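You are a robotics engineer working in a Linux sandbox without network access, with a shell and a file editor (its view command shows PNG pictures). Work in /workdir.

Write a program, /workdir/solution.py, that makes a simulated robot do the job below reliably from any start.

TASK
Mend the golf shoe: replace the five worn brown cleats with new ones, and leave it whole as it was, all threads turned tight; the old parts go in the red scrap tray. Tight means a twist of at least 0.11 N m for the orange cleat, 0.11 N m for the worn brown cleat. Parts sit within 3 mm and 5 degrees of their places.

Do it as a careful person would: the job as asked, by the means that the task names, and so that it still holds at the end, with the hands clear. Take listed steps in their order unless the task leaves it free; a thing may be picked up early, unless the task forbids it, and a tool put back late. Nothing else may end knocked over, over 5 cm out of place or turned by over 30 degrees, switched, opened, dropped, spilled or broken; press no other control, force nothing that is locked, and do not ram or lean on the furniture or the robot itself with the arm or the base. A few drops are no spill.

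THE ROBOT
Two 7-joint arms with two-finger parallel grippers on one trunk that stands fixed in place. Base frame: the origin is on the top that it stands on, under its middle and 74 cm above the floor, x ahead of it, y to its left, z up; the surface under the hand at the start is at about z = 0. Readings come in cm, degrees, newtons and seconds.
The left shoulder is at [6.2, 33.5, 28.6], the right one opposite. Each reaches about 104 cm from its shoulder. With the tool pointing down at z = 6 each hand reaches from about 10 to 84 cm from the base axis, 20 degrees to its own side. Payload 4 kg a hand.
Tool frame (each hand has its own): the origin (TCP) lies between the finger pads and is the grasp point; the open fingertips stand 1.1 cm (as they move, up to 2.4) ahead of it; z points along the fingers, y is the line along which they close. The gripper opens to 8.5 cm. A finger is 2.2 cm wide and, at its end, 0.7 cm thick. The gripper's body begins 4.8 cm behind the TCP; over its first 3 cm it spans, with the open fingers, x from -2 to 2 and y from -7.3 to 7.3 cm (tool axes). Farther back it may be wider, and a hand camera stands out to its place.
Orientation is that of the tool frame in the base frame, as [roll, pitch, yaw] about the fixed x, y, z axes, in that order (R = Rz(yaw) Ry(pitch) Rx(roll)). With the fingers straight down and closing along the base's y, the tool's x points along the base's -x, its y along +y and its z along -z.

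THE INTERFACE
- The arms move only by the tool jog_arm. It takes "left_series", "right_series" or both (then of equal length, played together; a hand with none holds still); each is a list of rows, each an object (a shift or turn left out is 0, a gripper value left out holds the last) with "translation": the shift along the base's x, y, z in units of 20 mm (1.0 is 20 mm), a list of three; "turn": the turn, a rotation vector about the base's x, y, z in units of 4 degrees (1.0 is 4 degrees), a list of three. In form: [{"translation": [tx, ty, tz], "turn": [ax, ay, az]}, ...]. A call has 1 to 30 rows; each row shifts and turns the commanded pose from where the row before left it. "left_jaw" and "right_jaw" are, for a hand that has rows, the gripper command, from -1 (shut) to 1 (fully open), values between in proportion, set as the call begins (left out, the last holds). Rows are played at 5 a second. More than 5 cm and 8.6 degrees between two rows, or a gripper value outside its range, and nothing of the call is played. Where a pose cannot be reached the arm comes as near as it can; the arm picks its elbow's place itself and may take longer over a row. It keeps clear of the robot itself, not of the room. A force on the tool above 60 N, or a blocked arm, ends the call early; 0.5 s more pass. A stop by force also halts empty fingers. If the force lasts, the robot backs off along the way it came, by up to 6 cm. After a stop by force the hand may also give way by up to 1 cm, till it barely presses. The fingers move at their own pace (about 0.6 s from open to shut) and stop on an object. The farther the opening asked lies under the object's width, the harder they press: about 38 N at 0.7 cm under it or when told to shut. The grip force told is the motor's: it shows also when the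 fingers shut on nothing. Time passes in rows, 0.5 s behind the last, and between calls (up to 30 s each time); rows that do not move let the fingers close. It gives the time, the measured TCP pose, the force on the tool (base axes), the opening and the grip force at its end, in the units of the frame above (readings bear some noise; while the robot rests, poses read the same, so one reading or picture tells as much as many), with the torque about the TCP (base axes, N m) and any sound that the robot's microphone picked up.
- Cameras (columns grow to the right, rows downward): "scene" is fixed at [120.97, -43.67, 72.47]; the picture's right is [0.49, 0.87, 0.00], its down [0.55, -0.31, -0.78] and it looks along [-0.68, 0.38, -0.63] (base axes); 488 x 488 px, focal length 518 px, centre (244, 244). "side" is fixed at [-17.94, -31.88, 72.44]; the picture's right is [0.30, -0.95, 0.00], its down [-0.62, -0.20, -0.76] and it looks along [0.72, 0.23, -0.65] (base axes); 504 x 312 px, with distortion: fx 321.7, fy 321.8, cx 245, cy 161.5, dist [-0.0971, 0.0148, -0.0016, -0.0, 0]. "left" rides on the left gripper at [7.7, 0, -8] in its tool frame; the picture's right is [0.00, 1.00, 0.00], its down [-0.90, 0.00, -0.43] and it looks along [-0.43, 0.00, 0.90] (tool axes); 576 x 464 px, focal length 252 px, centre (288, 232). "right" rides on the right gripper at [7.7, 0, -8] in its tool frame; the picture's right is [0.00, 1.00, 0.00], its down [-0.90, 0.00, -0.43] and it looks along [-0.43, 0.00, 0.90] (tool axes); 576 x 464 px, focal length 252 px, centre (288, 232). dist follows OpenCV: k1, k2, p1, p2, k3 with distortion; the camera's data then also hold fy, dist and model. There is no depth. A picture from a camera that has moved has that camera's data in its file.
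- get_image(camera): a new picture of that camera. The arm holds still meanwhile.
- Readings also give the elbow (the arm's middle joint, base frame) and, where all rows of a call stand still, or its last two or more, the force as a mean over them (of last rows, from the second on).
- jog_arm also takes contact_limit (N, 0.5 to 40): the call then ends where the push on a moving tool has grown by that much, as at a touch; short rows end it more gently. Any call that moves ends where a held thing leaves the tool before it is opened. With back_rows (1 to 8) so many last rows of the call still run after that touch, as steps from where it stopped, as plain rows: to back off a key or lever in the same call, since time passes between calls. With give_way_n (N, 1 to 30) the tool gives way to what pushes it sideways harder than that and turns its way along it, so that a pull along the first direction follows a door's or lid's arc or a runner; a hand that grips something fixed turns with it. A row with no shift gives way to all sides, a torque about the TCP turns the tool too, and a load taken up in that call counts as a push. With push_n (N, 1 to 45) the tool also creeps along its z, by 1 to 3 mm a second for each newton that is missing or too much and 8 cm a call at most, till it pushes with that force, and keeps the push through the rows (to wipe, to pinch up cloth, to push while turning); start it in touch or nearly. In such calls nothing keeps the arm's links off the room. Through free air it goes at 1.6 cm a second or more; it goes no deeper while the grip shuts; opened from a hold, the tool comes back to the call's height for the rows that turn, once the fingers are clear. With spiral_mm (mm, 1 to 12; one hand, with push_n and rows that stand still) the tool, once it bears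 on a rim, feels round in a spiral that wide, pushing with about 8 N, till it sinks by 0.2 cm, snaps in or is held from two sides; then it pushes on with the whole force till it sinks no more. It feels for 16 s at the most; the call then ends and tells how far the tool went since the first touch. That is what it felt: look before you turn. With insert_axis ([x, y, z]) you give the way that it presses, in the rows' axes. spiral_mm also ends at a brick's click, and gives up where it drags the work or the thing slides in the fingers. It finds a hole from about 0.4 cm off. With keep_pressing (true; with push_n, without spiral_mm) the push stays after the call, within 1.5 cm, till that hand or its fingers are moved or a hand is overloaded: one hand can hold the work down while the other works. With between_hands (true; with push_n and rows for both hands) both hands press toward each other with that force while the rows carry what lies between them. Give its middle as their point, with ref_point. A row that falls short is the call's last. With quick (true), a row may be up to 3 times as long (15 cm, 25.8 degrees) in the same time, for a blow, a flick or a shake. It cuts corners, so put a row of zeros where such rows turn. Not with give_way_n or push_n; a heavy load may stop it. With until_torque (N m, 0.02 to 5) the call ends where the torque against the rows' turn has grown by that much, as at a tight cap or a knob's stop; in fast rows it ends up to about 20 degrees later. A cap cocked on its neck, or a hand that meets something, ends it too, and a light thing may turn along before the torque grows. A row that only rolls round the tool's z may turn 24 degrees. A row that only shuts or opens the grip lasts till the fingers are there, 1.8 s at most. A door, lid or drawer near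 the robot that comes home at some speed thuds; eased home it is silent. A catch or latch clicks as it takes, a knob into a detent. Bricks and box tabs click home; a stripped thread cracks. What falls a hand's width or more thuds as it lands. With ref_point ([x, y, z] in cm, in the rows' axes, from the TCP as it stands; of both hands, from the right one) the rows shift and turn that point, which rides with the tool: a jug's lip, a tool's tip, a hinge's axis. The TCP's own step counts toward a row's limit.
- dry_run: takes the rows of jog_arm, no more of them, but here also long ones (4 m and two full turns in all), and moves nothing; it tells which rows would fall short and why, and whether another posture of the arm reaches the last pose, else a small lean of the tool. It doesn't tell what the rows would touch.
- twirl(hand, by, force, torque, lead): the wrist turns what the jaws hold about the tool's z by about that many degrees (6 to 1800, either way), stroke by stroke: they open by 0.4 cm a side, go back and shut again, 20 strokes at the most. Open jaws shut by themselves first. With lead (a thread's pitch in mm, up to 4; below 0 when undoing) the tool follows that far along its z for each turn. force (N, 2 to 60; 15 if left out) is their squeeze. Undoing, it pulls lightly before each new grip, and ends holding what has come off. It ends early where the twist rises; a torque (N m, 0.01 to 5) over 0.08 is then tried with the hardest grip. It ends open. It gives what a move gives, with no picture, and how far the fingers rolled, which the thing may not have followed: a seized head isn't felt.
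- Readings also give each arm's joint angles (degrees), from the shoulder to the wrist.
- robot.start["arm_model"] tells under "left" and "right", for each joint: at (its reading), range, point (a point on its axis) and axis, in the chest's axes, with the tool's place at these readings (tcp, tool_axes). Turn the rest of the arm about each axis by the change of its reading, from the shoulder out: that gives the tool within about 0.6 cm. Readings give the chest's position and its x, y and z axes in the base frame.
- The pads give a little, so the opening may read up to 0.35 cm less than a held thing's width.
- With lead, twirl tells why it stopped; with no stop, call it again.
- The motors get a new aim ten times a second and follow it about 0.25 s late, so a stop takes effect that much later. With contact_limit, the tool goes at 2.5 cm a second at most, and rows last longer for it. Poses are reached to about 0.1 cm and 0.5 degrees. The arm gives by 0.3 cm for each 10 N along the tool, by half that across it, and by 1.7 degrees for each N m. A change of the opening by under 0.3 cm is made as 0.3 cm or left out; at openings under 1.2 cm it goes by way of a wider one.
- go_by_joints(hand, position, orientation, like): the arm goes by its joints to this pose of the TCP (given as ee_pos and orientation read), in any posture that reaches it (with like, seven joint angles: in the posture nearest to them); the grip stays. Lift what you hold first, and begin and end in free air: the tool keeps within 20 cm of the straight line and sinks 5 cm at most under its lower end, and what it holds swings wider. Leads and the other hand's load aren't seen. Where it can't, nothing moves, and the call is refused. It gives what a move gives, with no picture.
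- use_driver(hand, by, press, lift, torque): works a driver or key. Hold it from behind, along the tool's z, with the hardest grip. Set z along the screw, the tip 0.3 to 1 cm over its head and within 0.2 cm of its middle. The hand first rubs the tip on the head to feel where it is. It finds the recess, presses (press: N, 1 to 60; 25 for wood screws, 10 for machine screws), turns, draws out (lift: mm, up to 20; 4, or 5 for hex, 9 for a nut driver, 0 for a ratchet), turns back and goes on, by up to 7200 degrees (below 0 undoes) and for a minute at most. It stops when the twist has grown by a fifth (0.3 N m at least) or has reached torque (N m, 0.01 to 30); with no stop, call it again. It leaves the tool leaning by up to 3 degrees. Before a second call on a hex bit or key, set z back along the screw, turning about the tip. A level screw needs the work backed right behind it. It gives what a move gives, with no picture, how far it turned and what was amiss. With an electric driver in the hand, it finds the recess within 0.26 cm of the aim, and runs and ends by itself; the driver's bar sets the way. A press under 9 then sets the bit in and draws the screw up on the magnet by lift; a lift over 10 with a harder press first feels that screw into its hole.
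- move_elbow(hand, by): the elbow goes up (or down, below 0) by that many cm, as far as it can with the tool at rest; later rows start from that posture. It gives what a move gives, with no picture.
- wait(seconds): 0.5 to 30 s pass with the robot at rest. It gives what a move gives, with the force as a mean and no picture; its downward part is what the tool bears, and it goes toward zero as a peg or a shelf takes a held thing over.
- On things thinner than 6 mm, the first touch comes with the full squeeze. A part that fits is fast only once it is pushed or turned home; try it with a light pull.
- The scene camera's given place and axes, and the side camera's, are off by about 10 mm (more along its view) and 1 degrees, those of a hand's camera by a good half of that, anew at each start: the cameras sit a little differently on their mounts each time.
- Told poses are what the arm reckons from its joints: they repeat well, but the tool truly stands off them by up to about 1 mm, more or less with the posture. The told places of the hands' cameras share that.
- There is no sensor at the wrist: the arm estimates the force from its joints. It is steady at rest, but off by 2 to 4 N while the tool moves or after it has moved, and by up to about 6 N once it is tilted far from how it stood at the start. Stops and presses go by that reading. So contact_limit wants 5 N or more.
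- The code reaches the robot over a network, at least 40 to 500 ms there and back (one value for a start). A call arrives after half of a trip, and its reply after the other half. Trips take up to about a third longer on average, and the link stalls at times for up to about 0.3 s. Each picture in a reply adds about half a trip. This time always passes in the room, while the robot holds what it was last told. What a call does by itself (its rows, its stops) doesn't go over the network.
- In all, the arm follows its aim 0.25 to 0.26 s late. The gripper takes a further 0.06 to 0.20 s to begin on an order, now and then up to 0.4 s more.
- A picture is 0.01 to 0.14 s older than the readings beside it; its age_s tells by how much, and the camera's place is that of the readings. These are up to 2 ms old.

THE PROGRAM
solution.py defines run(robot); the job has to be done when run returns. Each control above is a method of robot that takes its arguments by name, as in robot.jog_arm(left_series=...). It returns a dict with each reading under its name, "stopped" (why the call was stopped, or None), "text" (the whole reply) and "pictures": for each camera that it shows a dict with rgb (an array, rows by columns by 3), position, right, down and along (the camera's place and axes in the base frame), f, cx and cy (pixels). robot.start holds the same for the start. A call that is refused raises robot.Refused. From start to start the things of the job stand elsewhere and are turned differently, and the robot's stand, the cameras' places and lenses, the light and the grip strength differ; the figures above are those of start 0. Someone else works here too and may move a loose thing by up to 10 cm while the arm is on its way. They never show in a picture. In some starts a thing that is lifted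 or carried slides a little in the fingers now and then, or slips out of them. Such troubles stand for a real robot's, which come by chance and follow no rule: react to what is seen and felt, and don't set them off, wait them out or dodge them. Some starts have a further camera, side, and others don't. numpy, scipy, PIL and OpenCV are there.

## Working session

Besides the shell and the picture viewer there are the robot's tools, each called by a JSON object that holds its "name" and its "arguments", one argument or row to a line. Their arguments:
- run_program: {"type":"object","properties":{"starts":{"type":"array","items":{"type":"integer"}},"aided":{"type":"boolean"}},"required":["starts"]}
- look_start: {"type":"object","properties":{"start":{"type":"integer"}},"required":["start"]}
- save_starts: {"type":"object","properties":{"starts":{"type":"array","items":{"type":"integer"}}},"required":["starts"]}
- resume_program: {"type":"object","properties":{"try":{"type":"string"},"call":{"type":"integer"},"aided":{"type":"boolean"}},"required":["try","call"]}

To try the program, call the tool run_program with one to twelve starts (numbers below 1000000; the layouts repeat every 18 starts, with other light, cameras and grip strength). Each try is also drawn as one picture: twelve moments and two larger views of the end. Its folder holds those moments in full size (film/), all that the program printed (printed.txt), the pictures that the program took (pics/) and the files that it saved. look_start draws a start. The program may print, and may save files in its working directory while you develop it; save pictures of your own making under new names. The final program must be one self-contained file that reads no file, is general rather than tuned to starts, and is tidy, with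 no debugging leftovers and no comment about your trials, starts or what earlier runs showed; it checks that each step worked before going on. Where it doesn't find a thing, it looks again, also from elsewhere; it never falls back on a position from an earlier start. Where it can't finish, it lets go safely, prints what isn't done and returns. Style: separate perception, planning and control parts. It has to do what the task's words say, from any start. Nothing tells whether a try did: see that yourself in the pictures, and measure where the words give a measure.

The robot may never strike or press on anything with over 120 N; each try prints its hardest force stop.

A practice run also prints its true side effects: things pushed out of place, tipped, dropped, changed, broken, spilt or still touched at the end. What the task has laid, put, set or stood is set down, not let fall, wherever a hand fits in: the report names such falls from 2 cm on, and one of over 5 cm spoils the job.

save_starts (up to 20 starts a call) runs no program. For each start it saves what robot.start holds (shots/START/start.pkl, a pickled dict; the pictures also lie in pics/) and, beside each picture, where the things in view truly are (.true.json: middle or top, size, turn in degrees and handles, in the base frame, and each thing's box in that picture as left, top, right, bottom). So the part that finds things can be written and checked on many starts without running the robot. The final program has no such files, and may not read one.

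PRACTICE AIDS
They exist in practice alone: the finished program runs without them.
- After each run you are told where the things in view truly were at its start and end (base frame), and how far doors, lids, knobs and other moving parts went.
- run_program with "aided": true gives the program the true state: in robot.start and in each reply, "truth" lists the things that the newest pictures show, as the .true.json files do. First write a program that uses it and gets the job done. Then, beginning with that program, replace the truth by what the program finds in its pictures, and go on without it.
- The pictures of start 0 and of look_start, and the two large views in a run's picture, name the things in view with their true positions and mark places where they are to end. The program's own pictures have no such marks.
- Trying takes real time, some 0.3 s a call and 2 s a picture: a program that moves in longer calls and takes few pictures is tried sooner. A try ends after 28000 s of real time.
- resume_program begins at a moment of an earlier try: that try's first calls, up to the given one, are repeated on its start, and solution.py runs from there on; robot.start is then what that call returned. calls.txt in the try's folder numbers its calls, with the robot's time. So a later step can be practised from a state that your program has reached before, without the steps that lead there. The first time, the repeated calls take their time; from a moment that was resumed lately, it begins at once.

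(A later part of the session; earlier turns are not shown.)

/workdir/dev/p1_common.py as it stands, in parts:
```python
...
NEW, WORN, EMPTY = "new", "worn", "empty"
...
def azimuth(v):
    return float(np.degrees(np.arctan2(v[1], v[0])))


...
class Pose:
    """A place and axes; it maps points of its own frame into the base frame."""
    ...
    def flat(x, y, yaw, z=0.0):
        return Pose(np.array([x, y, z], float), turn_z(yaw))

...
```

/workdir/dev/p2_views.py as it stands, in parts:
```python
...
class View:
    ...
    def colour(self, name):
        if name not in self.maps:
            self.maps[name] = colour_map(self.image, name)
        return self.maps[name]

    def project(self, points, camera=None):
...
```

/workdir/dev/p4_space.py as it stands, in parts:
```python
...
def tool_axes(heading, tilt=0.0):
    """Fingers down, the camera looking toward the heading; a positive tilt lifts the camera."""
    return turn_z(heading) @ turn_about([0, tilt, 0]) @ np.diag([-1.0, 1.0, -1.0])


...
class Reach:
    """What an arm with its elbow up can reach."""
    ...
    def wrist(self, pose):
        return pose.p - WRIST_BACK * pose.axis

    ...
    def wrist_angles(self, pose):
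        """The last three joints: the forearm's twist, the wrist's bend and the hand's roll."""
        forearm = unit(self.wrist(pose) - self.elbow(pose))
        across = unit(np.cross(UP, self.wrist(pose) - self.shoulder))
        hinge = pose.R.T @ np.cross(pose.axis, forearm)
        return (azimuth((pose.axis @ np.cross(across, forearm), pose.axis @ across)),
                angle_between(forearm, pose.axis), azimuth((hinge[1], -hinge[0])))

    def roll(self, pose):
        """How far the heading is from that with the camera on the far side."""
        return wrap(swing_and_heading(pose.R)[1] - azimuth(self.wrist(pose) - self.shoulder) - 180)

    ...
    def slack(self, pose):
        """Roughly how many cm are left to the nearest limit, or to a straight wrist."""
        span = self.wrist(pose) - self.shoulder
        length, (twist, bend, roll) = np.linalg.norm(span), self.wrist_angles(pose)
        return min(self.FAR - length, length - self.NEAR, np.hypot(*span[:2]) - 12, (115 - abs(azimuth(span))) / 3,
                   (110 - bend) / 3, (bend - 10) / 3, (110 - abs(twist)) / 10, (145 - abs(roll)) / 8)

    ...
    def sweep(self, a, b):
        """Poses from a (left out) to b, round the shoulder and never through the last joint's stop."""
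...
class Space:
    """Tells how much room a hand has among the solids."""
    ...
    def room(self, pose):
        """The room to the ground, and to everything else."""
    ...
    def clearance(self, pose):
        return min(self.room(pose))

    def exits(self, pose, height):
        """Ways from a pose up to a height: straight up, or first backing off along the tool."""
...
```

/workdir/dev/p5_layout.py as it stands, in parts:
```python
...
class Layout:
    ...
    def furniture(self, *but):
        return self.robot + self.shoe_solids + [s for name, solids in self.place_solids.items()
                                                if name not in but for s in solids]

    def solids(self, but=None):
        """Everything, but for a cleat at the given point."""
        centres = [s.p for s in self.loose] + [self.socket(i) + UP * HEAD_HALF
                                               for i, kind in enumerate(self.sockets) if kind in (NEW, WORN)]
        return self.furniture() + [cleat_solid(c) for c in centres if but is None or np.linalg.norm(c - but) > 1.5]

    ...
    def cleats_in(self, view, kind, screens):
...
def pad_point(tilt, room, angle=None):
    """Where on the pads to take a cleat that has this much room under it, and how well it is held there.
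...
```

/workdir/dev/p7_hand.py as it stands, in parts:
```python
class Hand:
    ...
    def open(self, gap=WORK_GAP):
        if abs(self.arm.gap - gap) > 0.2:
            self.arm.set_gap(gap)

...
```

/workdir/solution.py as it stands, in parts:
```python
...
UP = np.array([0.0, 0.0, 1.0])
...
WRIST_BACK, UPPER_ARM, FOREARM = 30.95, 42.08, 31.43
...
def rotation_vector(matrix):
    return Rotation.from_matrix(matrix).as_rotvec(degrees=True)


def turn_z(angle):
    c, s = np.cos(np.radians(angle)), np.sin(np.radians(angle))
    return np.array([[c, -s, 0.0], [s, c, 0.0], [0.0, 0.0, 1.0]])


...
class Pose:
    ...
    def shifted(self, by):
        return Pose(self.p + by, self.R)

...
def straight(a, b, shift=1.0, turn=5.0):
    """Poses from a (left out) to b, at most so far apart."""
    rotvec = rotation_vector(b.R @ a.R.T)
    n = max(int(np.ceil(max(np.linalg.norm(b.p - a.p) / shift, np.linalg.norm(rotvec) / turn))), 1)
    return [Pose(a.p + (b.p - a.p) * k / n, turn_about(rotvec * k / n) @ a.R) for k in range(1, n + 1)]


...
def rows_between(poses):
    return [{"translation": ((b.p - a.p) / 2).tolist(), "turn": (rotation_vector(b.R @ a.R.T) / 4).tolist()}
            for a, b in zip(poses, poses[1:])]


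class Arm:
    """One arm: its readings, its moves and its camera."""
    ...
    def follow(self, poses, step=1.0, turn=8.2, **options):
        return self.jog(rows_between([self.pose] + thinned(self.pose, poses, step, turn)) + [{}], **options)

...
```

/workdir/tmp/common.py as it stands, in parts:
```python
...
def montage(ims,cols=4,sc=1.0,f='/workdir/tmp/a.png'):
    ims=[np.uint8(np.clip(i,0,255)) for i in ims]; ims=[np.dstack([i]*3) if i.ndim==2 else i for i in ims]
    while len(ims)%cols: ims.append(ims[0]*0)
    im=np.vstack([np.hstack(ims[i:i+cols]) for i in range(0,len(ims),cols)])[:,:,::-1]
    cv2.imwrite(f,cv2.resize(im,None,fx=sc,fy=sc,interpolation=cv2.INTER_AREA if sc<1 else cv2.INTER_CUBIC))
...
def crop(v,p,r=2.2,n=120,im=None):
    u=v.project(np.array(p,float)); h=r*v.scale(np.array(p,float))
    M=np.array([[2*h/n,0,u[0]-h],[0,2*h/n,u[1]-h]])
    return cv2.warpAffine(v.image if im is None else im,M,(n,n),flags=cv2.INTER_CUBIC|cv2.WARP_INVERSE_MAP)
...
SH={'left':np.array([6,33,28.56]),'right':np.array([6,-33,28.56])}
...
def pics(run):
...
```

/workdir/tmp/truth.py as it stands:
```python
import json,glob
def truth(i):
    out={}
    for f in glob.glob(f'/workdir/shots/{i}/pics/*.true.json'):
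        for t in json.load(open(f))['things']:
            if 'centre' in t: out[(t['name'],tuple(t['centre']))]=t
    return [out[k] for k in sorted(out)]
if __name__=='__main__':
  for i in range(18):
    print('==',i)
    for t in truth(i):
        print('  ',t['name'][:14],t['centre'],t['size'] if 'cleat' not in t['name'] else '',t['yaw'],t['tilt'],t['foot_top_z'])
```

```bash
cd /workdir && sed -n 105,150p runs/015_start11/debug.txt | cut -c1-260; sed -n 228,254p runs/015_start11/debug.txt | cut -c1-260; tail -1 runs/015_start11/debug.txt
```

```text
 138   280s       feel [43.7  -5.67 15.14] short 0.19 F [-0.5  0.6  0.8]
 141   285s     < turn_on 0 <[43.7  -5.67 16.61] ax[ 0.  0. -1.] y48> 25 2.00 -> 0.37 [0.0]
 143   287s       pic 25 [43.72 -5.68 16.59] gap 3.2 [('oran', [43.8, -5.7, 12.7], -74.0, 0)]
 143   287s       < find_again <[43.7  -5.67 13.01] ax[0. 0. 1.] y0> new -> (<[43.7  -5.67 13.07] ax[-0.  0.  1.] y106> 0.94) [0.1]
 143   287s     < spin 0 -> 45.59 [0.4]
 143   287s   < is_tight  -> True [0.9]
 143   287s < tighten  -> True [1.0]
 143   287s > unscrew 1
 147   296s   feel [43.7  -1.27 15.11] short 0.07 F [0.8 0.3 1.1]
 152   305s   < comes_away 15.31 -> False [0.0]
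 157   319s   feel [43.7  -1.27 15.11] short 0.04 F [-0.8 -0.4  2. ]
 161   328s   < comes_away 15.31 -> True [0.0]
 162   330s > scrap 
 164   336s   stopped: stopped in row 27 (right hand): the held thing left the tool; the commanded pose is now the measured one
 165   337s ! scrap Trouble('the cleat has slipped out of the fingers')
 165   337s > recover 
 167   339s   pic 26 [29.15 -1.06 15.39] gap 3.2 [('worn', [30.2, -0.1, 1.6], 134.0, 90)]
 170   342s   pic 27 [24.52 -2.86 26.12] gap 3.2 [('oran', [43.8, -5.7, 12.7], -74.0, 0)]
 173   346s   pic 28 [50.13 -3.63 30.62] gap 3.2 [('oran', [43.8, -5.7, 12.7], -74.0, 0)]
 173   346s > fetch worn
 173   346s   > search worn
 177   351s     pic 29 [26.14 -4.14 20.98] gap 3.6 [('oran', [43.8, -5.7, 12.7], -74.0, 0)]
 180   353s     pic 30 [ 28.37 -10.33  20.94] gap 3.6 [('oran', [43.8, -5.7, 12.7], -74.0, 0)]
 183   358s     pic 31 [17.15 -9.15 20.91] gap 3.6 [('worn', [20.9, -1.2, 1.1], -169.0, 0)]
 186   361s     pic 32 [ 8.31 -8.36 21.01] gap 3.6 [('worn', [20.9, -1.2, 1.1], -169.0, 0)]
 186   361s   < search  -> True [2.8]
 186   361s > fetch new
 186   361s   > examine S(new [65.5   3.25  0.9 ] f1)
 186   361s     travel right <[59.81  8.03  8.05] ax[ 0.44 -0.37 -0.82] y-40> False [ 8.19 -8.27 20.98] [ 50.4  -9.1 -45.1 134.8  11.3  42.4 -63.4]
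 186   361s     travel right <[63.03  7.53  9.95] ax[ 0.15 -0.26 -0.95] y-60> False [ 8.19 -8.27 20.98] [ 50.4  -9.1 -45.1 134.8  11.3  42.4 -63.4]
 186   361s     travel right <[61.72  6.42 15.65] ax[ 0.23 -0.19 -0.95] y-40> False [ 8.19 -8.27 20.98] [ 50.4  -9.1 -45.1 134.8  11.3  42.4 -63.4]
 186   361s     travel right <[58.49  9.13 13.49] ax[ 0.44 -0.37 -0.82] y-40> False [ 8.19 -8.27 20.98] [ 50.4  -9.1 -45.1 134.8  11.3  42.4 -63.4]
 186   361s   ! examine Trouble('the cleat could not be made out where it was seen')
 186   361s ! fetch Trouble('the cleat could not be made out where it was seen')
 186   361s > recover 
 187   361s   pic 33 [ 8.19 -8.27 20.98] gap 3.6 [('worn', [20.9, -1.2, 1.1], -169.0, 0)]
 187   361s > fetch new
 187   361s   > examine S(new [85.5  8.5  0.9] f1)
 187   361s     travel right <[78.52  5.96  8.05] ax[ 0.54  0.2  -0.82] y20> False [ 8.2  -8.27 20.97] [ 50.4  -9.1 -45.1 134.8  11.3  42.4 -63.4]
 187   361s     travel right <[78.07  8.5   8.05] ax[ 0.57 -0.   -0.82] y-0> False [ 8.2  -8.27 20.97] [ 50.4  -9.1 -45.1 134.8  11.3  42.4 -63.4]
 187   361s     travel right <[76.47  8.5   5.88] ax[ 0.77 -0.   -0.64] y-0> False [ 8.2  -8.27 20.97] [ 50.4  -9.1 -45.1 134.8  11.3  42.4 -63.4]
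 187   361s     travel right <[81.78  2.06  8.05] ax[ 0.29  0.5  -0.82] y60> False [ 8.2  -8.27 20.97] [ 50.4  -9.1 -45.1 134.8  11.3  42.4 -63.4]
 187   361s   ! examine Trouble('the cleat could not be made out where it was seen')
 187   361s ! fetch Trouble('the cleat could not be made out where it was seen')
 187   361s > recover 
 188   361s   pic 34 [ 8.2  -8.27 20.97] gap 3.6 [('worn', [20.9, -1.2, 1.1], -169.0, 0)]
 195   361s ! fetch Trouble('the cleat could not be made out where it was seen')
 195   361s > recover 
 196   361s   pic 42 [ 8.2  -8.27 20.97] gap 3.6 [('worn', [20.9, -1.2, 1.1], -169.0, 0)]
 196   361s > fetch new
 196   361s   > park 
 199   411s   > study_sole 
 202   416s     pic 43 [55.7   1.4  32.59] gap 3.64 [('worn', [57.0, -0.4, 12.7], 0.0, 0)]
 205   421s     pic 44 [57.11 -6.54 22.49] gap 3.64 [('oran', [57.0, -6.6, 12.7], 0.0, 0)]
 208   426s     pic 45 [62.73  7.14 20.17] gap 3.64 [('worn', [62.5, -0.3, 12.7], 0.0, 0)]
 211   431s     pic 46 [46.73 -2.72 22.83] gap 3.64 [('oran', [43.8, -5.7, 12.7], -74.0, 0)]
 214   436s     pic 47 [51.44  7.76 23.49] gap 3.64 [('worn', [57.0, -0.4, 12.7], 0.0, 0)]
 217   441s     pic 48 [60.06 -2.67 20.88] gap 3.64 [('worn', [62.5, -0.3, 12.7], 0.0, 0)]
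 217   441s     < calibrate <[54.9  -3.47  0.06] ax[0. 0. 1.] y0> -> (<[55.09 -3.59  0.08] ax[0. 0. 1.] y-0> 0.20) [0.9]
 217   441s     < calibrate <[55.09 -3.59  0.08] ax[0. 0. 1.] y-0> -> (<[55.1  -3.59  0.08] ax[0. 0. 1.] y-0> 0.22) [0.9]
 217   441s   < study_sole  -> . [3.2]
 217   441s   > examine S(new [19.5  0.5  0.9] f3)
 220   448s     pic 49 [18.84  1.61 11.23] gap 3.64 [('worn', [20.9, -1.2, 1.1], -169.0, 0)]
 223   454s     pic 50 [20.38  0.97 10.38] gap 3.64 [('worn', [20.9, -1.2, 1.1], -169.0, 0)]
 223   454s     < find_cleat [19.5  0.5  0.9] new -> (<[19.27  0.77 -0.13] ax[ 0.21  0.33 -0.92] y-138> 0.39) [0.5]
 226   461s     pic 51 [18.31 -5.14 11.54] gap 3.64 [('worn', [20.9, -1.2, 1.1], -169.0, 0)]
 226   461s     < find_cleat [19.5  0.5  0.9] new -> (<[19.61  0.46 -0.24] ax[ 0.17  0.41 -0.9 ] y-140> 0.26) [0.8]
 226   461s   ! examine Trouble('the cleat could not be made out where it was seen')
 226   461s ! fetch Trouble('the cleat could not be made out where it was seen')
 226   461s > recover 
 227   461s   pic 52 [18.35 -5.25 11.48] gap 3.64 [('worn', [20.9, -1.2, 1.1], -169.0, 0)]
 227   461s > fetch new
 227   461s   > examine S(new [65.5   3.25  0.9 ] f3)
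 645  1328s loose ['S(worn [20.5  -1.25  0.9 ] f0)', 'S(worn [31.25  0.25  0.9 ] f0)', 'S(new [19.5  0.5  0.9] f3)', 'S(worn [26.98 -3.64  1.51] f0)', 'S(worn [20.71 -5.79  1.52] f0)', 'S(worn [25.1  -0.97  1.49] f0)']
```

```bash
cd /workdir && export OMP_NUM_THREADS=1 && cat > tmp/t22.py <<'E'
exec(open('/workdir/tmp/common.py').read())
view,L=pics('015_start11')
print({k:(v.p,v.yaw) for k,v in L.places.items()})
ims=[]
for i in (26,27,29,30,31,32):
    v=view(i); pts=L.cleats_in(v,WORN,L.furniture('holder','tray')); print(i,v.tool.p,[p for p in pts if p[2]<5],[(t['centre']) for t in v.truth if 'worn' in t['name'] and t['centre'][2]<5], L.cleats_in(v,NEW,L.furniture('holder','tray')))
    im=np.uint8(np.clip(v.image,0,255)).copy()
    for p in pts: cv2.circle(im,tuple(np.int32(v.project(p))),12,(0,255,0),1)
    ims.append(im)
montage(ims,3,0.9)
v=view(33); R=Reach(SH['right']); sp=Space(R,L.solids(),3.6)
print(sp.room(v.tool),R.slack(v.tool),R.roll(v.tool),R.wrist(v.tool),R.wrist_angles(v.tool))
for h in (-np.inf,24,32,40): print(h,[len(w) for w in sp.exits(v.tool,h)])
goal=Pose(np.array([59.81,8.03,8.05]),tool_axes(140,-35))
print(goal.axis)
for h in (24,32,40):
    o=sp.exits(v.tool,h); b=sp.exits(goal,h)
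    if o and b: print(h,np.array([sp.clearance(p) for p in R.sweep(o[0][-1],b[0][-1])]), sp.clearance(o[0][-1]))
E
python tmp/t22.py
```

```text
{'leaflet': (array([60.91, 19.24,  0.  ]), 4.490732404536663), 'holder': (array([82.93, -3.43,  0.  ]), 179.94793520626158), 'tray': (array([24.93, -3.42,  0.  ]), -0.3124754450674994)}
26 [29.09 -0.88 15.37] [array([20.25, -1.25,  0.9 ])] [[20.9, -1.2, 1.1], [30.2, -0.1, 1.6]] []
27 [24.47 -2.7  26.09] [array([20.75, -1.25,  0.9 ])] [[20.9, -1.2, 1.1], [30.2, -0.1, 1.6]] []
29 [26.11 -4.03 20.99] [] [[20.9, -1.2, 1.1], [30.2, -0.1, 1.6]] []
30 [ 28.23 -10.17  20.96] [array([20.75, -1.  ,  0.9 ])] [[20.9, -1.2, 1.1], [30.2, -0.1, 1.6]] []
31 [17.1  -8.97 20.88] [array([20.75, -1.  ,  0.9 ])] [[20.9, -1.2, 1.1], [30.2, -0.1, 1.6]] []
32 [ 8.19 -8.27 20.98] [array([21.  , -1.25,  0.9 ]), array([30.5,  0. ,  0.9])] [[20.9, -1.2, 1.1], [30.2, -0.1, 1.6]] []
(np.float64(18.315366366985405), np.float64(1.119862824413251)) 3.3715636097612034 -64.14541479457739 [  1.24 -14.13  50.55] (-21.775119866086815, 45.440402403024045, -78.77236411996402)
-inf [1]
24 [6]
32 [14]
40 [22]
[-0.44  0.37 -0.82]
```

View /workdir/tmp/a.png

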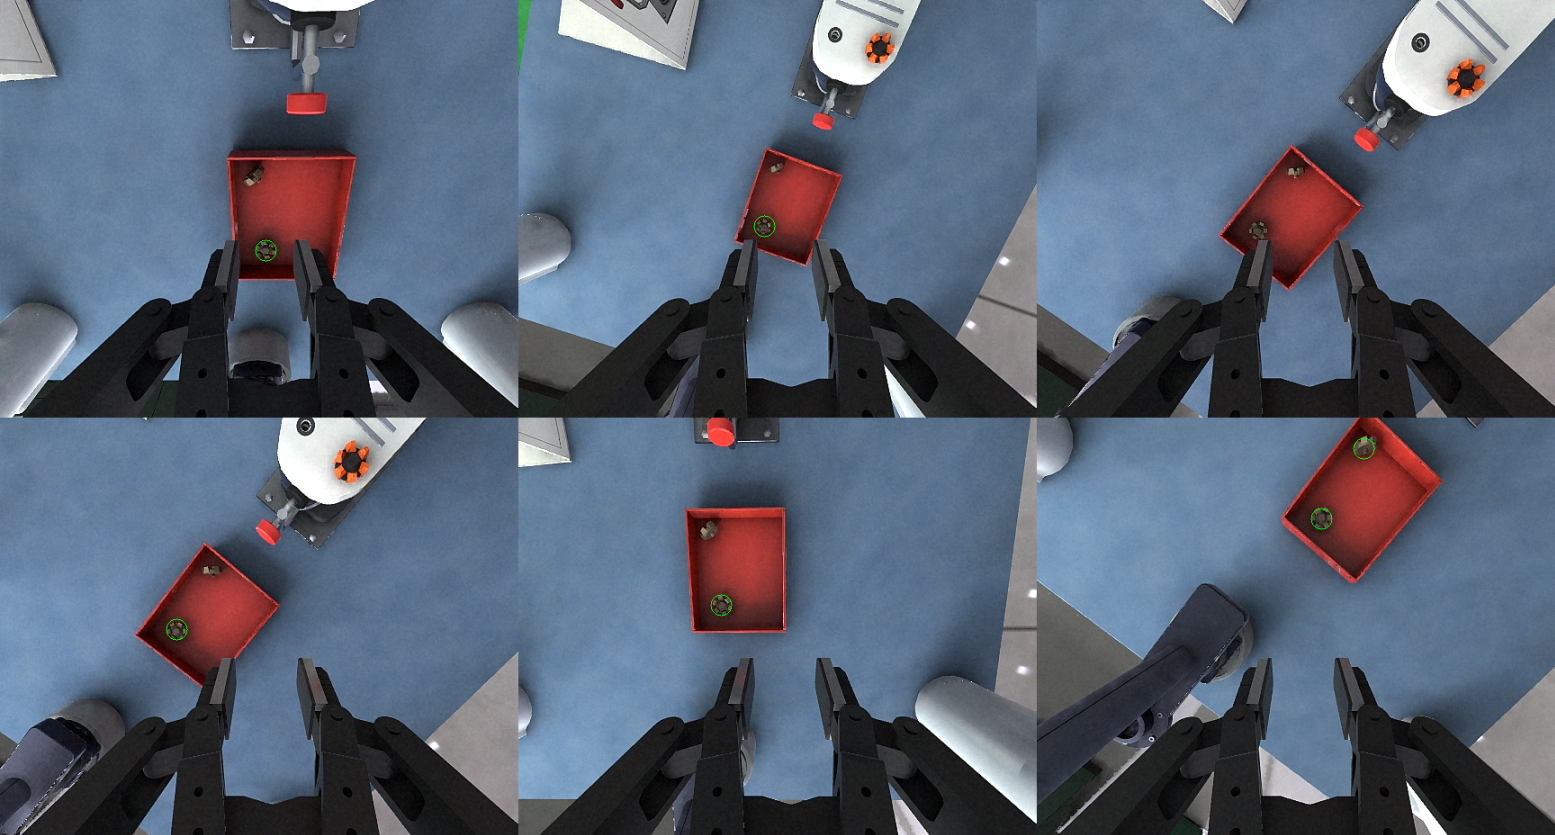

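```bash
cd /workdir && export OMP_NUM_THREADS=1 && cat > tmp/t22.py <<'E'
exec(open('/workdir/tmp/common.py').read())
view,L=pics('015_start11')
ims=[]
for i in (26,27,29,30,31,32):
    v=view(i); p=[30.2,-0.1,1.5]
    ims+= [crop(v,p,3.5,160)]+[np.dstack([crop(v,p,3.5,160,v.colour(c))]*3)*255 for c in ('brown','orange','red','blue','black')]
montage(ims,6,1)
E
python tmp/t22.py;  grep -n "^.*! \|slipped\|search\|loose" runs/015_start12/debug.txt | cut -c1-320 | uniq -f3 | tail -70
```

```text
68:  95   176s ! scrap Trouble('the tray is not where it was')
140: 183   283s ! scrap Trouble('the cleat has slipped out of the fingers')
207: 281   466s ! scrap Trouble('the tray is not where it was')
333: 433   658s ! scrap Trouble('the cleat has slipped out of the fingers')
541: 722  1214s   ! examine Trouble('the cleat could not be made out where it was seen')
542: 722  1214s ! fetch Trouble('the cleat could not be made out where it was seen')
546: 723  1214s   > search worn
830:1025  1497s   < search  -> False [78.4]
842:1037  1568s     ! aim Trouble('the cleat has moved')
843:1037  1568s   ! pick Trouble('the cleat has moved')
844:1037  1568s ! fetch Trouble('the cleat has moved')
853:1046  1581s ! fetch Trouble('there is no room to take the cleat')
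864:1058  1607s   ! examine Trouble('the cleat could not be made out where it was seen')
865:1058  1607s ! fetch Trouble('the cleat could not be made out where it was seen')
875:1068  1622s   ! examine Trouble('the cleat could not be made out where it was seen')
876:1068  1622s ! fetch Trouble('the cleat could not be made out where it was seen')
886:1079  1647s   ! examine Trouble('the cleat could not be made out where it was seen')
887:1079  1647s ! fetch Trouble('the cleat could not be made out where it was seen')
896:1088  1666s ! fetch Trouble('there is no room to take the cleat')
916:1111  1714s   ! examine Trouble('the cleat could not be made out where it was seen')
917:1111  1714s ! fetch Trouble('the cleat could not be made out where it was seen')
927:1121  1730s   ! examine Trouble('the cleat could not be made out where it was seen')
928:1121  1730s ! fetch Trouble('the cleat could not be made out where it was seen')
939:1133  1756s   ! examine Trouble('the cleat could not be made out where it was seen')
940:1133  1756s ! fetch Trouble('the cleat could not be made out where it was seen')
950:1143  1773s   ! examine Trouble('the cleat could not be made out where it was seen')
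951:1143  1773s ! fetch Trouble('the cleat could not be made out where it was seen')
961:1153  1786s   ! examine Trouble('the cleat could not be made out where it was seen')
962:1153  1786s ! fetch Trouble('the cleat could not be made out where it was seen')
973:1168  1833s   ! examine Trouble('the cleat could not be made out where it was seen')
974:1168  1833s ! fetch Trouble('the cleat could not be made out where it was seen')
985:1180  1855s   ! examine Trouble('the cleat could not be made out where it was seen')
986:1180  1855s ! fetch Trouble('the cleat could not be made out where it was seen')
996:1191  1875s   ! examine Trouble('the cleat could not be made out where it was seen')
997:1191  1875s ! fetch Trouble('the cleat could not be made out where it was seen')
1006:1200  1894s ! fetch Trouble('there is no room to take the cleat')
1013:1205  1905s loose ['S(worn [29.   -5.75  0.9 ] f0)', 'S(worn [20.75 -1.    0.9 ] f0)', 'S(new [16.75  1.25  0.9 ] f4)', 'S(new [22.75 -7.5   0.9 ] f4)', 'S(worn [22.75 -5.    0.9 ] f0)', 'S(worn [26.5 -0.5  0.9] f0)', 'S(new [30.25 -7.75  0.9 ] f4)', 'S(new [101.26  -2.71   0.94] f4)']
```

View /workdir/tmp/a.png

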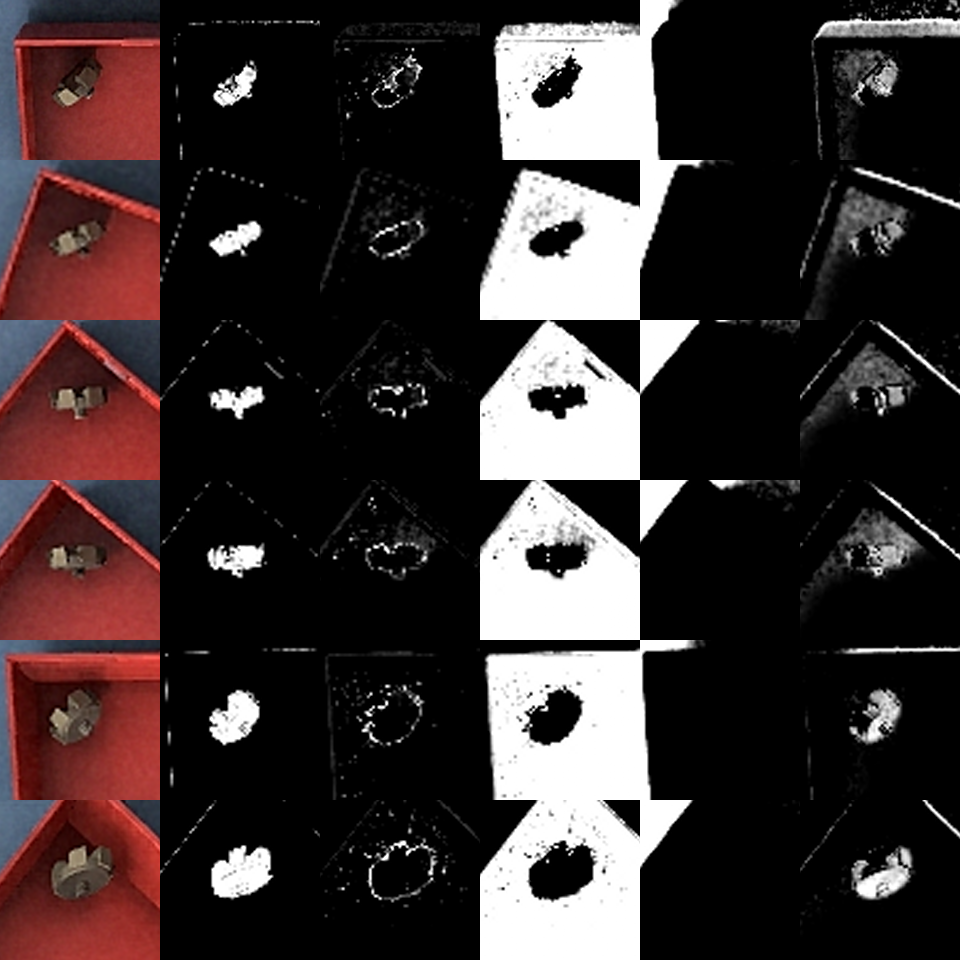

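```bash
cd /workdir && sed -n '330,345p;515,548p;828,866p' runs/015_start12/debug.txt | cut -c1-240
```

```text
 430   655s   feel [29.04 -5.85  4.32] short 0.20 F [ 0.4  0.3 -0.3]
 431   655s   pic 120 [29.24 -5.86  4.35] gap 2.36 [('worn', [29.2, -5.9, 2.1], -165.0, 0)]
 432   657s   stopped: stopped in row 4 (right hand): the held thing left the tool; the commanded pose is now the measured one
 433   658s ! scrap Trouble('the cleat has slipped out of the fingers')
 433   658s > recover 
 435   660s   pic 121 [29.21 -5.78  7.23] gap 3.2 [('worn', [29.2, -5.9, 1.1], -165.0, 0)]
 438   662s   pic 122 [24.73 -7.45 26.15] gap 3.2 [('oran', [43.8, -5.7, 12.7], 130.0, 0)]
 441   666s   pic 123 [50.18 -3.47 30.56] gap 3.2 [('oran', [43.8, -5.7, 12.7], 130.0, 0)]
 441   666s > fetch new
 441   666s   > examine S(new [63.75  6.75  0.9 ] f1)
 445   671s     pic 124 [59.11  8.53  9.87] gap 3.6 [('worn', [57.0, -0.4, 12.7], 0.0, 0)]
 449   680s     pic 125 [61.22  8.82  9.9 ] gap 3.6 [('worn', [62.5, -0.3, 12.7], 0.0, 0)]
 449   680s     < find_cleat [63.5   6.75  0.9 ] new -> (<[63.71  6.67  0.84] ax[0. 0. 1.] y105> 0.95) [0.7]
 449   680s   < examine  -> <[63.67  6.7   0.94] ax[0. 0. 1.] y105> [2.1]
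 449   680s   > pick <[63.67  6.7   0.94] ax[0. 0. 1.] y105> new 3.60
 453   693s       pic 126 [61.57  8.81  6.56] gap 3.6 [('oran', [63.8, 6.7, 0.7], -75.0, 0)]
 683  1141s     < turn_on 4 <[62.44 -6.76 16.59] ax[ 0.  0. -1.] y37> 25 0.00 -> 0.26 [0.0]
 685  1143s       pic 156 [62.39 -6.82 16.59] gap 3.16 [('oran', [62.5, -6.7, 12.7], -95.0, 0)]
 685  1143s       < find_again <[62.44 -6.76 12.99] ax[0. 0. 1.] y0> new -> (<[62.36 -6.76 12.87] ax[-0.01 -0.    1.  ] y145> 0.98) [0.0]
 685  1143s     < spin 4 -> 24.58 [0.5]
 685  1143s   < is_tight  -> True [2.3]
 685  1143s < tighten  -> True [2.4]
 685  1143s > unscrew 5
 689  1151s   feel [62.46 -0.36 15.09] short 0.06 F [ 0.6 -0.2  0.5]
 693  1159s   < comes_away 15.37 -> False [0.0]
 698  1172s   feel [62.46 -0.36 15.09] short 0.08 F [ 0.4 -0.3 -0.4]
 702  1181s   < comes_away 15.29 -> True [0.0]
 703  1182s > scrap 
 706  1190s   feel [24.89 -3.41  7.4 ] short 0.06 F [0.7 0.4 1.4]
 707  1190s   pic 157 [24.87 -3.39  7.35] gap 2.36 [('worn', [24.8, -3.4, 5.1], -165.0, 0)]
 708  1193s   feel [24.89 -3.41  4.3 ] short 0.30 F [1.7 0.2 0. ]
 709  1193s   pic 158 [25.16 -3.43  4.42] gap 2.36 [('worn', [25.1, -3.4, 2.2], -165.0, 0)]
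 709  1193s   > lay_down <[24.89 -3.41  2.7 ] ax[ 0.  0. -1.] y-0> 1.20
 710  1196s     stopped: stopped in row 9 (right hand): the force on the tool changed by as much as was asked; the commanded pose now l
 710  1196s     feel [24.89 -3.41  2.7 ] short 1.10 F [ 0.7 -1.1  1.3]
 713  1200s > fetch new
 713  1200s   > examine S(new [16.75  1.25  0.9 ] f1)
 716  1202s     pic 159 [15.67  0.86 11.19] gap 3.68 [('worn', [20.7, -1.1, 1.1], 14.0, 0)]
 719  1209s     pic 160 [17.88  0.37 10.16] gap 3.68 [('worn', [20.7, -1.1, 1.1], 14.0, 0)]
 719  1209s     < find_cleat [16.75  1.25  0.9 ] new -> (<[17.72  1.55  2.15] ax[ 0.93 -0.36 -0.01] y-110> 0.04) [1.2]
 722  1214s     pic 161 [17.73  6.96 11.54] gap 3.68 [('worn', [20.7, -1.1, 1.1], 14.0, 0)]
 722  1214s     < find_cleat [16.75  1.25  0.9 ] new -> (<[18.14  1.43  1.18] ax[0.97 0.04 0.24] y-101> 0.00) [1.2]
 722  1214s   ! examine Trouble('the cleat could not be made out where it was seen')
 722  1214s ! fetch Trouble('the cleat could not be made out where it was seen')
 722  1214s > recover 
 723  1214s   pic 162 [17.65  6.86 11.59] gap 3.68 [('worn', [20.7, -1.1, 1.1], 14.0, 0)]
 723  1214s > fetch worn
 723  1214s   > search worn
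 726  1220s     pic 163 [23.64 -7.23 20.99] gap 3.68 [('worn', [22.9, -4.7, 1.1], -114.0, 24)]
 729  1225s     pic 164 [29.03  2.13 21.3 ] gap 3.68 [('oran', [43.8, -1.3, 12.7], 169.0, 0)]
1025  1497s     travel left <[ 21.7  -55.81  22.97] ax[-0.45 -0.78 -0.42] y-120> False [79.16 39.08 21.01] [165.3 -52.1 160.   47.9  15.7  64.3  -0.1]
1025  1497s     travel left <[ -9.7  -55.81  22.97] ax[ 0.45 -0.78 -0.42] y-60> False [79.16 39.08 21.01] [165.3 -52.1 160.   47.9  15.7  64.3  -0.1]
1025  1497s   < search  -> False [78.4]
1025  1497s > fetch new
1025  1497s   > park 
1027  1547s     travel left <[27.2  54.21 38.58] ax[ 0.  0. -1.] y40> True [27.12 53.98 38.56] [ 95.9   4.  147.7  95.2  -1.8  88.2  12.3]
1027  1547s   > examine S(new [96.  -1.5  0.9] f1)
1030  1556s     pic 206 [89.09 -4.03  8.12] gap 3.68 [('whit', [83.0, -3.5, 0.9], 0.0, 0)]
1034  1563s     pic 207 [ 89.71 -13.14   6.3 ] gap 3.68 [('whit', [83.0, -3.5, 0.9], 0.0, 0)]
1034  1563s     < find_cleat [96.  -2.   0.9] new -> (<[96.21 -1.69  0.81] ax[-0. -0.  1.] y93> 0.95) [0.8]
1034  1563s   < examine  -> <[96.15 -1.75  0.94] ax[-0. -0.  1.] y93> [2.0]
1034  1563s   > pick <[96.15 -1.75  0.94] ax[-0. -0.  1.] y93> new 3.60
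1037  1568s       pic 208 [91.45 -2.58  5.41] gap 3.68 [('whit', [83.0, -3.5, 0.9], 0.0, 0)]
1037  1568s       < find_again <[96.15 -1.75  0.94] ax[-0. -0.  1.] y93> new -> (<[96.57 -1.74  0.92] ax[-0.02  0.02  1.  ] y-164> 0.00) [0.0]
1037  1568s     ! aim Trouble('the cleat has moved')
1037  1568s   ! pick Trouble('the cleat has moved')
1037  1568s ! fetch Trouble('the cleat has moved')
1037  1568s > recover 
1038  1568s   pic 209 [91.31 -2.66  5.33] gap 3.68 [('whit', [83.0, -3.5, 0.9], 0.0, 0)]
1038  1568s > fetch new
1038  1568s   > examine S(new [101.    -2.75   0.9 ] f1)
1042  1575s     pic 210 [92.2  -2.62  6.04] gap 3.68 [('whit', [83.0, -3.5, 0.9], 0.0, 0)]
1046  1581s     pic 211 [94.86 -8.11  5.11] gap 3.68 [('oran', [101.4, -2.7, 0.7], 92.0, 0)]
1046  1581s     < find_cleat [101.25  -2.75   0.9 ] new -> (<[101.34  -2.74   0.87] ax[-0. -0.  1.] y92> 0.97) [0.9]
1046  1581s   < examine  -> <[101.3   -2.75   0.94] ax[-0. -0.  1.] y92> [2.1]
1046  1581s ! fetch Trouble('there is no room to take the cleat')
1046  1581s > recover 
1047  1581s   pic 212 [94.78 -8.21  5.04] gap 3.68 [('oran', [101.4, -2.7, 0.7], 92.0, 0)]
1047  1581s > fetch new
1047  1581s   > examine S(new [22.75 -7.5   0.9 ] f1)
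1051  1592s     pic 213 [22.51 -5.86 11.14] gap 3.68 [('worn', [22.9, -4.7, 1.1], -114.0, 24)]
1051  1592s     < set_place tray <[24.78 -3.2   0.  ] ax[0. 0. 1.] y0> -> None [0.0]
1054  1597s     pic 214 [21.44 -7.83 10.22] gap 3.68 [('worn', [22.9, -4.7, 1.1], -114.0, 24)]
1054  1597s     < find_cleat [22.75 -7.5   0.9 ] new -> (<[22.55 -8.42 -0.56] ax[ 0.12 -0.59 -0.8 ] y-17> 0.00) [1.1]
1058  1607s     pic 215 [23.14 -7.48 12.88] gap 3.68 [('worn', [22.9, -4.7, 1.1], -114.0, 24)]
1058  1607s     < find_cleat [22.75 -7.5   0.9 ] new -> (<[23.05 -9.18 -1.54] ax[ 0.25 -0.96  0.1 ] y12> 0.00) [1.1]
1058  1607s   ! examine Trouble('the cleat could not be made out where it was seen')
1058  1607s ! fetch Trouble('the cleat could not be made out where it was seen')
1058  1607s > recover 
```

```bash
cd /workdir && export OMP_NUM_THREADS=1 && cat > tmp/t23.py <<'E'
exec(open('/workdir/tmp/common.py').read())
view,L=pics('015_start12')
print({k:(v.p,v.yaw) for k,v in L.places.items()})
cleat=Pose.flat(101.3,-2.75,92,0.94)
for side in SH:
    R=Reach(SH[side]); sp=Space(R,L.furniture(),3.2)
    for tilt in (52,58,63,68,72):
        for dh in (-20,-14,-10,-6,0,6,10,14,20):
            axes=tool_axes(azimuth(cleat.p-R.shoulder)+dh,-tilt)
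            a2=tool_axes(azimuth(cleat.p-R.shoulder)+dh+180,tilt)
            axes=a2
            point,hold=pad_point(tilt,0.9-0.2)
            g=Pose(cleat.p-axes@point,axes)
            print(side,tilt,dh,'ax',g.axis,'len %.1f'%np.linalg.norm(R.wrist(g)-R.shoulder),np.array(R.wrist_angles(g)),'slack %.2f hold %.2f'%(R.slack(g),hold),np.array(sp.room(g)))
    break
E
sed -i "s/for side in SH:/for side in ['right']:/" tmp/t23.py; python tmp/t23.py
```

```text
{'leaflet': (array([54.45, 16.93,  0.  ]), 10.921749134158008), 'holder': (array([83.05, -3.58,  0.  ]), 179.96072018749192), 'tray': (array([24.78, -3.2 ,  0.  ]), 0.4757235898711369)}
right 52 -20 ax [ 0.79 -0.03 -0.62] len 76.7 [-32.71  40.76 -43.07] slack -4.10 hold 0.32 [0.15 1.23]
right 52 -14 ax [ 0.79  0.05 -0.62] len 75.7 [-24.92  36.91 -32.16] slack -3.07 hold 0.32 [0.15 1.23]
right 52 -10 ax [ 0.78  0.1  -0.62] len 75.2 [-18.63  34.91 -23.8 ] slack -2.57 hold 0.32 [0.15 1.23]
right 52 -6 ax [ 0.77  0.16 -0.62] len 74.8 [-11.55  33.49 -14.66] slack -2.24 hold 0.32 [0.15 1.23]
right 52 0 ax [ 0.75  0.24 -0.62] len 74.7 [-0.   32.67 -0.  ] slack -2.05 hold 0.32 [0.15 1.23]
right 52 6 ax [ 0.72  0.32 -0.62] len 74.8 [11.55 33.49 14.66] slack -2.24 hold 0.32 [0.15 1.23]
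right 52 10 ax [ 0.7   0.37 -0.62] len 75.2 [18.63 34.91 23.8 ] slack -2.57 hold 0.32 [0.15 1.23]
right 52 14 ax [ 0.67  0.41 -0.62] len 75.7 [24.92 36.91 32.16] slack -3.07 hold 0.32 [0.15 1.23]
right 52 20 ax [ 0.62  0.48 -0.62] len 76.7 [32.71 40.76 43.07] slack -4.10 hold 0.32 [0.15 1.23]
right 58 -20 ax [ 0.85 -0.04 -0.53] len 75.2 [-42.26  35.32 -51.85] slack -2.61 hold 0.32 [0.15 0.  ]
right 58 -14 ax [ 0.85  0.05 -0.53] len 74.1 [-33.62  30.3  -40.33] slack -1.48 hold 0.32 [0.15 0.  ]
right 58 -10 ax [ 0.84  0.11 -0.53] len 73.5 [-25.89  27.56 -30.69] slack -0.93 hold 0.32 [0.15 0.  ]
right 58 -6 ax [ 0.83  0.17 -0.53] len 73.2 [-21.5   19.48 -24.78] slack -0.57 hold 0.32 [0.15 0.  ]
right 58 0 ax [ 0.81  0.26 -0.53] len 73.0 [-0.   16.21 -0.  ] slack -0.36 hold 0.32 [0.15 0.  ]
right 58 6 ax [ 0.78  0.34 -0.53] len 73.2 [21.5  19.48 24.78] slack -0.57 hold 0.32 [0.15 0.  ]
right 58 10 ax [ 0.75  0.39 -0.53] len 73.5 [25.89 27.56 30.69] slack -0.93 hold 0.32 [0.15 0.  ]
right 58 14 ax [ 0.72  0.44 -0.53] len 74.1 [33.62 30.3  40.33] slack -1.48 hold 0.32 [0.15 0.  ]
right 58 20 ax [ 0.67  0.52 -0.53] len 75.2 [42.26 35.32 51.85] slack -2.61 hold 0.32 [0.15 0.  ]
right 63 -20 ax [ 0.89 -0.04 -0.45] len 74.3 [-52.57  31.57 -61.53] slack -1.70 hold 0.32 [ 0.15 -1.79]
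right 63 -14 ax [ 0.89  0.06 -0.45] len 73.1 [-57.05  20.88 -64.44] slack -0.49 hold 0.32 [ 0.15 -1.79]
right 63 -10 ax [ 0.88  0.12 -0.45] len 72.5 [-60.98  14.33 -66.69] slack 0.09 hold 0.32 [ 0.15 -1.79]
right 63 -6 ax [ 0.87  0.18 -0.45] len 72.1 [-58.91   8.8  -62.47] slack -0.40 hold 0.32 [ 0.15 -1.42]
right 63 0 ax [ 0.85  0.27 -0.45] len 71.9 [-0.    3.29 -0.  ] slack -2.24 hold 0.32 [ 0.15 -1.04]
right 63 6 ax [ 0.82  0.36 -0.45] len 72.1 [58.91  8.8  62.47] slack -0.40 hold 0.32 [ 0.15 -1.04]
right 63 10 ax [ 0.79  0.41 -0.45] len 72.5 [60.98 14.33 66.69] slack 0.09 hold 0.32 [ 0.15 -1.04]
right 63 14 ax [ 0.76  0.47 -0.45] len 73.1 [57.05 20.88 64.44] slack -0.49 hold 0.32 [ 0.15 -1.04]
right 63 20 ax [ 0.71  0.54 -0.45] len 74.3 [52.57 31.57 61.53] slack -1.70 hold 0.32 [ 0.15 -0.55]
right 68 -20 ax [ 0.93 -0.04 -0.37] len 73.7 [-65.21  28.93 -73.56] slack -1.11 hold 0.32 [-0.27 -4.31]
right 68 -14 ax [ 0.93  0.06 -0.37] len 72.4 [-89.7   18.44 -97.43] slack 0.16 hold 0.32 [-0.27 -4.39]
right 68 -10 ax [ 0.92  0.12 -0.37] len 71.8 [-104.61   13.69 -110.48] slack 0.54 hold 0.32 [-0.27 -3.64]
right 68 -6 ax [ 0.91  0.19 -0.37] len 71.4 [-125.14    9.77 -128.78] slack -1.51 hold 0.32 [-0.27 -2.43]
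right 68 0 ax [ 0.88  0.28 -0.37] len 71.2 [-180.     6.8 -180. ] slack -7.00 hold 0.32 [-0.27 -1.24]
right 68 6 ax [ 0.85  0.37 -0.37] len 71.4 [125.14   9.77 128.78] slack -1.51 hold 0.32 [-0.27 -1.03]
right 68 10 ax [ 0.82  0.43 -0.37] len 71.8 [104.61  13.69 110.48] slack 0.54 hold 0.32 [-0.27 -0.88]
right 68 14 ax [ 0.79  0.49 -0.37] len 72.4 [89.7  18.44 97.43] slack 0.16 hold 0.32 [-0.27 -0.88]
right 68 20 ax [ 0.73  0.57 -0.37] len 73.7 [65.21 28.93 73.56] slack -1.11 hold 0.32 [-0.27 -0.53]
right 72 -20 ax [ 0.95 -0.04 -0.31] len 73.5 [-80.83  27.44 -89.25] slack -0.87 hold 0.32 [-1.1  -5.42]
right 72 -14 ax [ 0.95  0.06 -0.31] len 72.2 [-109.99   20.43 -117.7 ] slack 0.00 hold 0.32 [-1.1 -5.4]
right 72 -10 ax [ 0.94  0.13 -0.31] len 71.5 [-127.03   17.32 -132.88] slack -1.70 hold 0.32 [-1.1 -4.5]
right 72 -6 ax [ 0.93  0.19 -0.31] len 71.1 [-146.44   15.09 -150.07] slack -3.64 hold 0.32 [-1.1  -3.15]
right 72 0 ax [ 0.91  0.29 -0.31] len 70.9 [-180.     13.76 -180.  ] slack -7.00 hold 0.32 [-1.1  -1.22]
right 72 6 ax [ 0.87  0.38 -0.31] len 71.1 [146.44  15.09 150.07] slack -3.64 hold 0.32 [-1.1  -1.22]
right 72 10 ax [ 0.84  0.44 -0.31] len 71.5 [127.03  17.32 132.88] slack -1.70 hold 0.32 [-1.1  -1.22]
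right 72 14 ax [ 0.81  0.5  -0.31] len 72.2 [109.99  20.43 117.7 ] slack 0.00 hold 0.32 [-1.1  -0.76]
right 72 20 ax [ 0.75  0.58 -0.31] len 73.5 [80.83 27.44 89.25] slack -0.87 hold 0.32 [-1.1  -0.44]
```

```bash
cd /workdir && cat dev/p[1-6]_*.py > solution.py && cat >> solution.py <<'E'

def run(robot):
    np.set_printoptions(precision=2,suppress=True,linewidth=200)
    arm=Arm(robot,'right'); R=arm.reach
    def pose_at(length,tilt,dh=0,bearing=-25,z=8):
        axes=tool_axes(bearing+dh+180,tilt)
        wz=z-WRIST_BACK*axes[2,2]-R.shoulder[2]
        w=R.shoulder+turn_z(bearing)@(np.sqrt(length**2-wz**2),0,wz)
        return Pose(w+WRIST_BACK*axes[:,2],axes)
    p0=pose_at(68,55)
    arm.follow(R.sweep(arm.pose,p0.shifted(15*UP))+[p0],4.0); print(arm.pose.p-p0.p,arm.joints)
    for tilt,dh in ((52,0),(58,0),(63,6)):
        for L in (72.6,72.9,73.1,73.3,73.5):
            g=pose_at(L,tilt,dh)
            t=robot.dry_run(right_series=rows_between([arm.pose]+straight(arm.pose,g,1,4)))['text'][:90]
            s=arm.follow([g],0.5)
            print(tilt,L,'err',arm.pose.p-g.p,'%.1f'%np.linalg.norm(rotation_vector(arm.pose.R@g.R.T)),arm.joints,arm.force,s,'|',t)
        arm.follow([p0],0.7); print('back',arm.pose.p-p0.p,arm.joints)
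E
python -m py_compile solution.py
```

```text
(no output)
```

{"name": "run_program", "arguments": {
  "starts": [12],
  "aided": true
}}

```text
start 12: the program ran to its end; ended at 42 s after 35 calls; force stops 0; side effects: none; picture: runs/016_start12/film.png
truly, at the start (base frame, cm): orange cleat middle [67.3, -12.2, 0.7], turned -175.0 degrees; orange cleat middle [76.9, 8.1, 0.7], turned 84.0 degrees; orange cleat middle [57.0, -6.6, 12.7], turned 0.0 degrees; orange cleat middle [63.8, 6.7, 0.7], turned -75.0 degrees; orange cleat middle [96.2, -1.7, 0.7], turned 93.0 degrees; orange cleat middle [74.4, -13.6, 0.7], turned 44.0 degrees; orange cleat middle [67.4, -3.5, 12.7], turned 0.0 degrees; worn brown cleat middle [43.8, -5.7, 12.7], turned 0.0 degrees; worn brown cleat middle [43.8, -1.3, 12.7], turned 0.0 degrees; worn brown cleat middle [57.0, -0.4, 12.7], turned 0.0 degrees; worn brown cleat middle [62.5, -6.7, 12.7], turned 0.0 degrees; worn brown cleat middle [62.5, -0.3, 12.7], turned 0.0 degrees; red scrap tray top [25.0, -3.5, 0.4], turned 0.0 degrees; leaflet middle [52.8, 26.1, 13.3], turned 12.0 degrees; red scrap tray middle [25.0, -3.5, 1.5], turned 0.0 degrees
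truly, at the end (base frame, cm): orange cleat middle [67.3, -12.2, 0.7], turned -175.0 degrees; orange cleat middle [76.9, 8.1, 0.7], turned 84.0 degrees; orange cleat middle [57.0, -6.6, 12.7], turned 0.0 degrees; orange cleat middle [63.8, 6.7, 0.7], turned -75.0 degrees; orange cleat middle [96.2, -1.7, 0.7], turned 93.0 degrees; orange cleat middle [74.4, -13.6, 0.7], turned 44.0 degrees; orange cleat middle [67.4, -3.5, 12.7], turned 0.0 degrees; worn brown cleat middle [43.8, -5.7, 12.7], turned 0.0 degrees; worn brown cleat middle [43.8, -1.3, 12.7], turned 0.0 degrees; worn brown cleat middle [57.0, -0.4, 12.7], turned 0.0 degrees; worn brown cleat middle [62.5, -6.7, 12.7], turned 0.0 degrees; worn brown cleat middle [62.5, -0.3, 12.7], turned 0.0 degrees; red scrap tray top [25.0, -3.5, 0.4], turned 0.0 degrees; leaflet middle [52.8, 26.1, 13.3], turned 12.0 degrees; red scrap tray middle [25.0, -3.5, 1.5], turned 0.0 degrees
[-0.01  0.01 -0.17] [-27.9  73.9  -8.9  44.8  36.9   7.8 -29.3]
52 72.6 err [ 0.07 -0.08  0.07] 0.4 [-28.3  85.2 -26.5  16.8  33.9  28.   -9.2] [ 0.5 -0.4  0.5] None | every row is in reach
52 72.9 err [-0.01  0.04 -0.09] 0.3 [-28.   86.1 -27.2  14.9  33.6  28.8  -7.4] [ 0.3 -0.8  0.2] None | every row is in reach
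52 73.1 err [0.02 0.04 0.06] 0.3 [-27.3  87.  -27.3  12.4  33.4  30.2  -7.1] [-0.1  0.1  0.2] None | every row is in reach
52 73.3 err [-0.04 -0.06 -0.02] 0.6 [-26.   89.8 -29.7   4.7  31.5  34.7  -2.5] [0.4 0.5 1. ] None | every row is in reach
52 73.5 err [0.01 0.02 0.1 ] 0.4 [-26.1  89.7 -29.5   5.4  31.6  33.4  -2.2] [ 0.1 -0.1  0.6] None | every row is in reach
back [ 0.04 -0.03 -0.05] [-28.8  74.1 -11.6  44.4  43.    8.8 -33.2]
58 72.6 err [-0.04 -0.05 -0.06] 0.4 [-28.5  87.  -27.4  18.   40.7  19.4 -14.8] [-1.7 -0.6  1.1] None | every row is in reach
58 72.9 err [ 0.   -0.02  0.01] 0.4 [-28.2  88.4 -29.6  14.7  39.9  21.  -10.9] [-1.   0.3  1.2] None | every row is in reach
58 73.1 err [-0.07 -0.07 -0.04] 0.3 [-27.6  89.4 -30.6  12.   39.2  22.5  -9.7] [-1.1  0.   0.6] None | every row is in reach
58 73.3 err [-0.02  0.06  0.04] 0.4 [-27.1  90.4 -32.    9.3  38.4  23.7  -6.6] [-0.2  0.   1.6] None | every row is in reach
58 73.5 err [-0.02  0.06  0.06] 0.3 [-25.9  92.2 -33.7   4.5  37.   26.1  -4. ] [-0.5 -0.3  0.9] None | every row is in reach
back [ 0.06  0.01 -0.1 ] [-28.9  74.1 -11.7  44.5  42.9   8.6 -32.7]
63 72.6 err [ 0.01 -0.1   0.  ] 0.3 [-29.4  90.3 -40.1  16.3  42.7  14.6  -1.5] [-0.7 -0.2  0.7] None | every row is in reach
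63 72.9 err [0.01 0.05 0.06] 0.2 [-29.   91.1 -41.1  14.8  42.3  14.7   0. ] [-1.8 -0.7  1.6] None | every row is in reach
63 73.1 err [-0.03 -0.02 -0.03] 0.2 [-28.4  92.1 -43.2  12.3  41.5  15.8   2.9] [-1.2 -0.4  2.1] None | every row is in reach
63 73.3 err [-0.03  0.01 -0.05] 0.5 [-27.1  93.9 -48.1   6.7  39.2  19.3  10.4] [-0.4  0.3  2.4] None | every row is in reach
63 73.5 err [-0.01  0.03  0.08] 0.2 [-26.4  94.4 -48.    5.3  39.2  19.2  10.2] [-0.5 -0.3  1.2] None | every row is in reach
back [ 0.04 -0.08 -0.08] [-29.1  74.2 -12.4  44.2  44.    9.2 -33.6]
```

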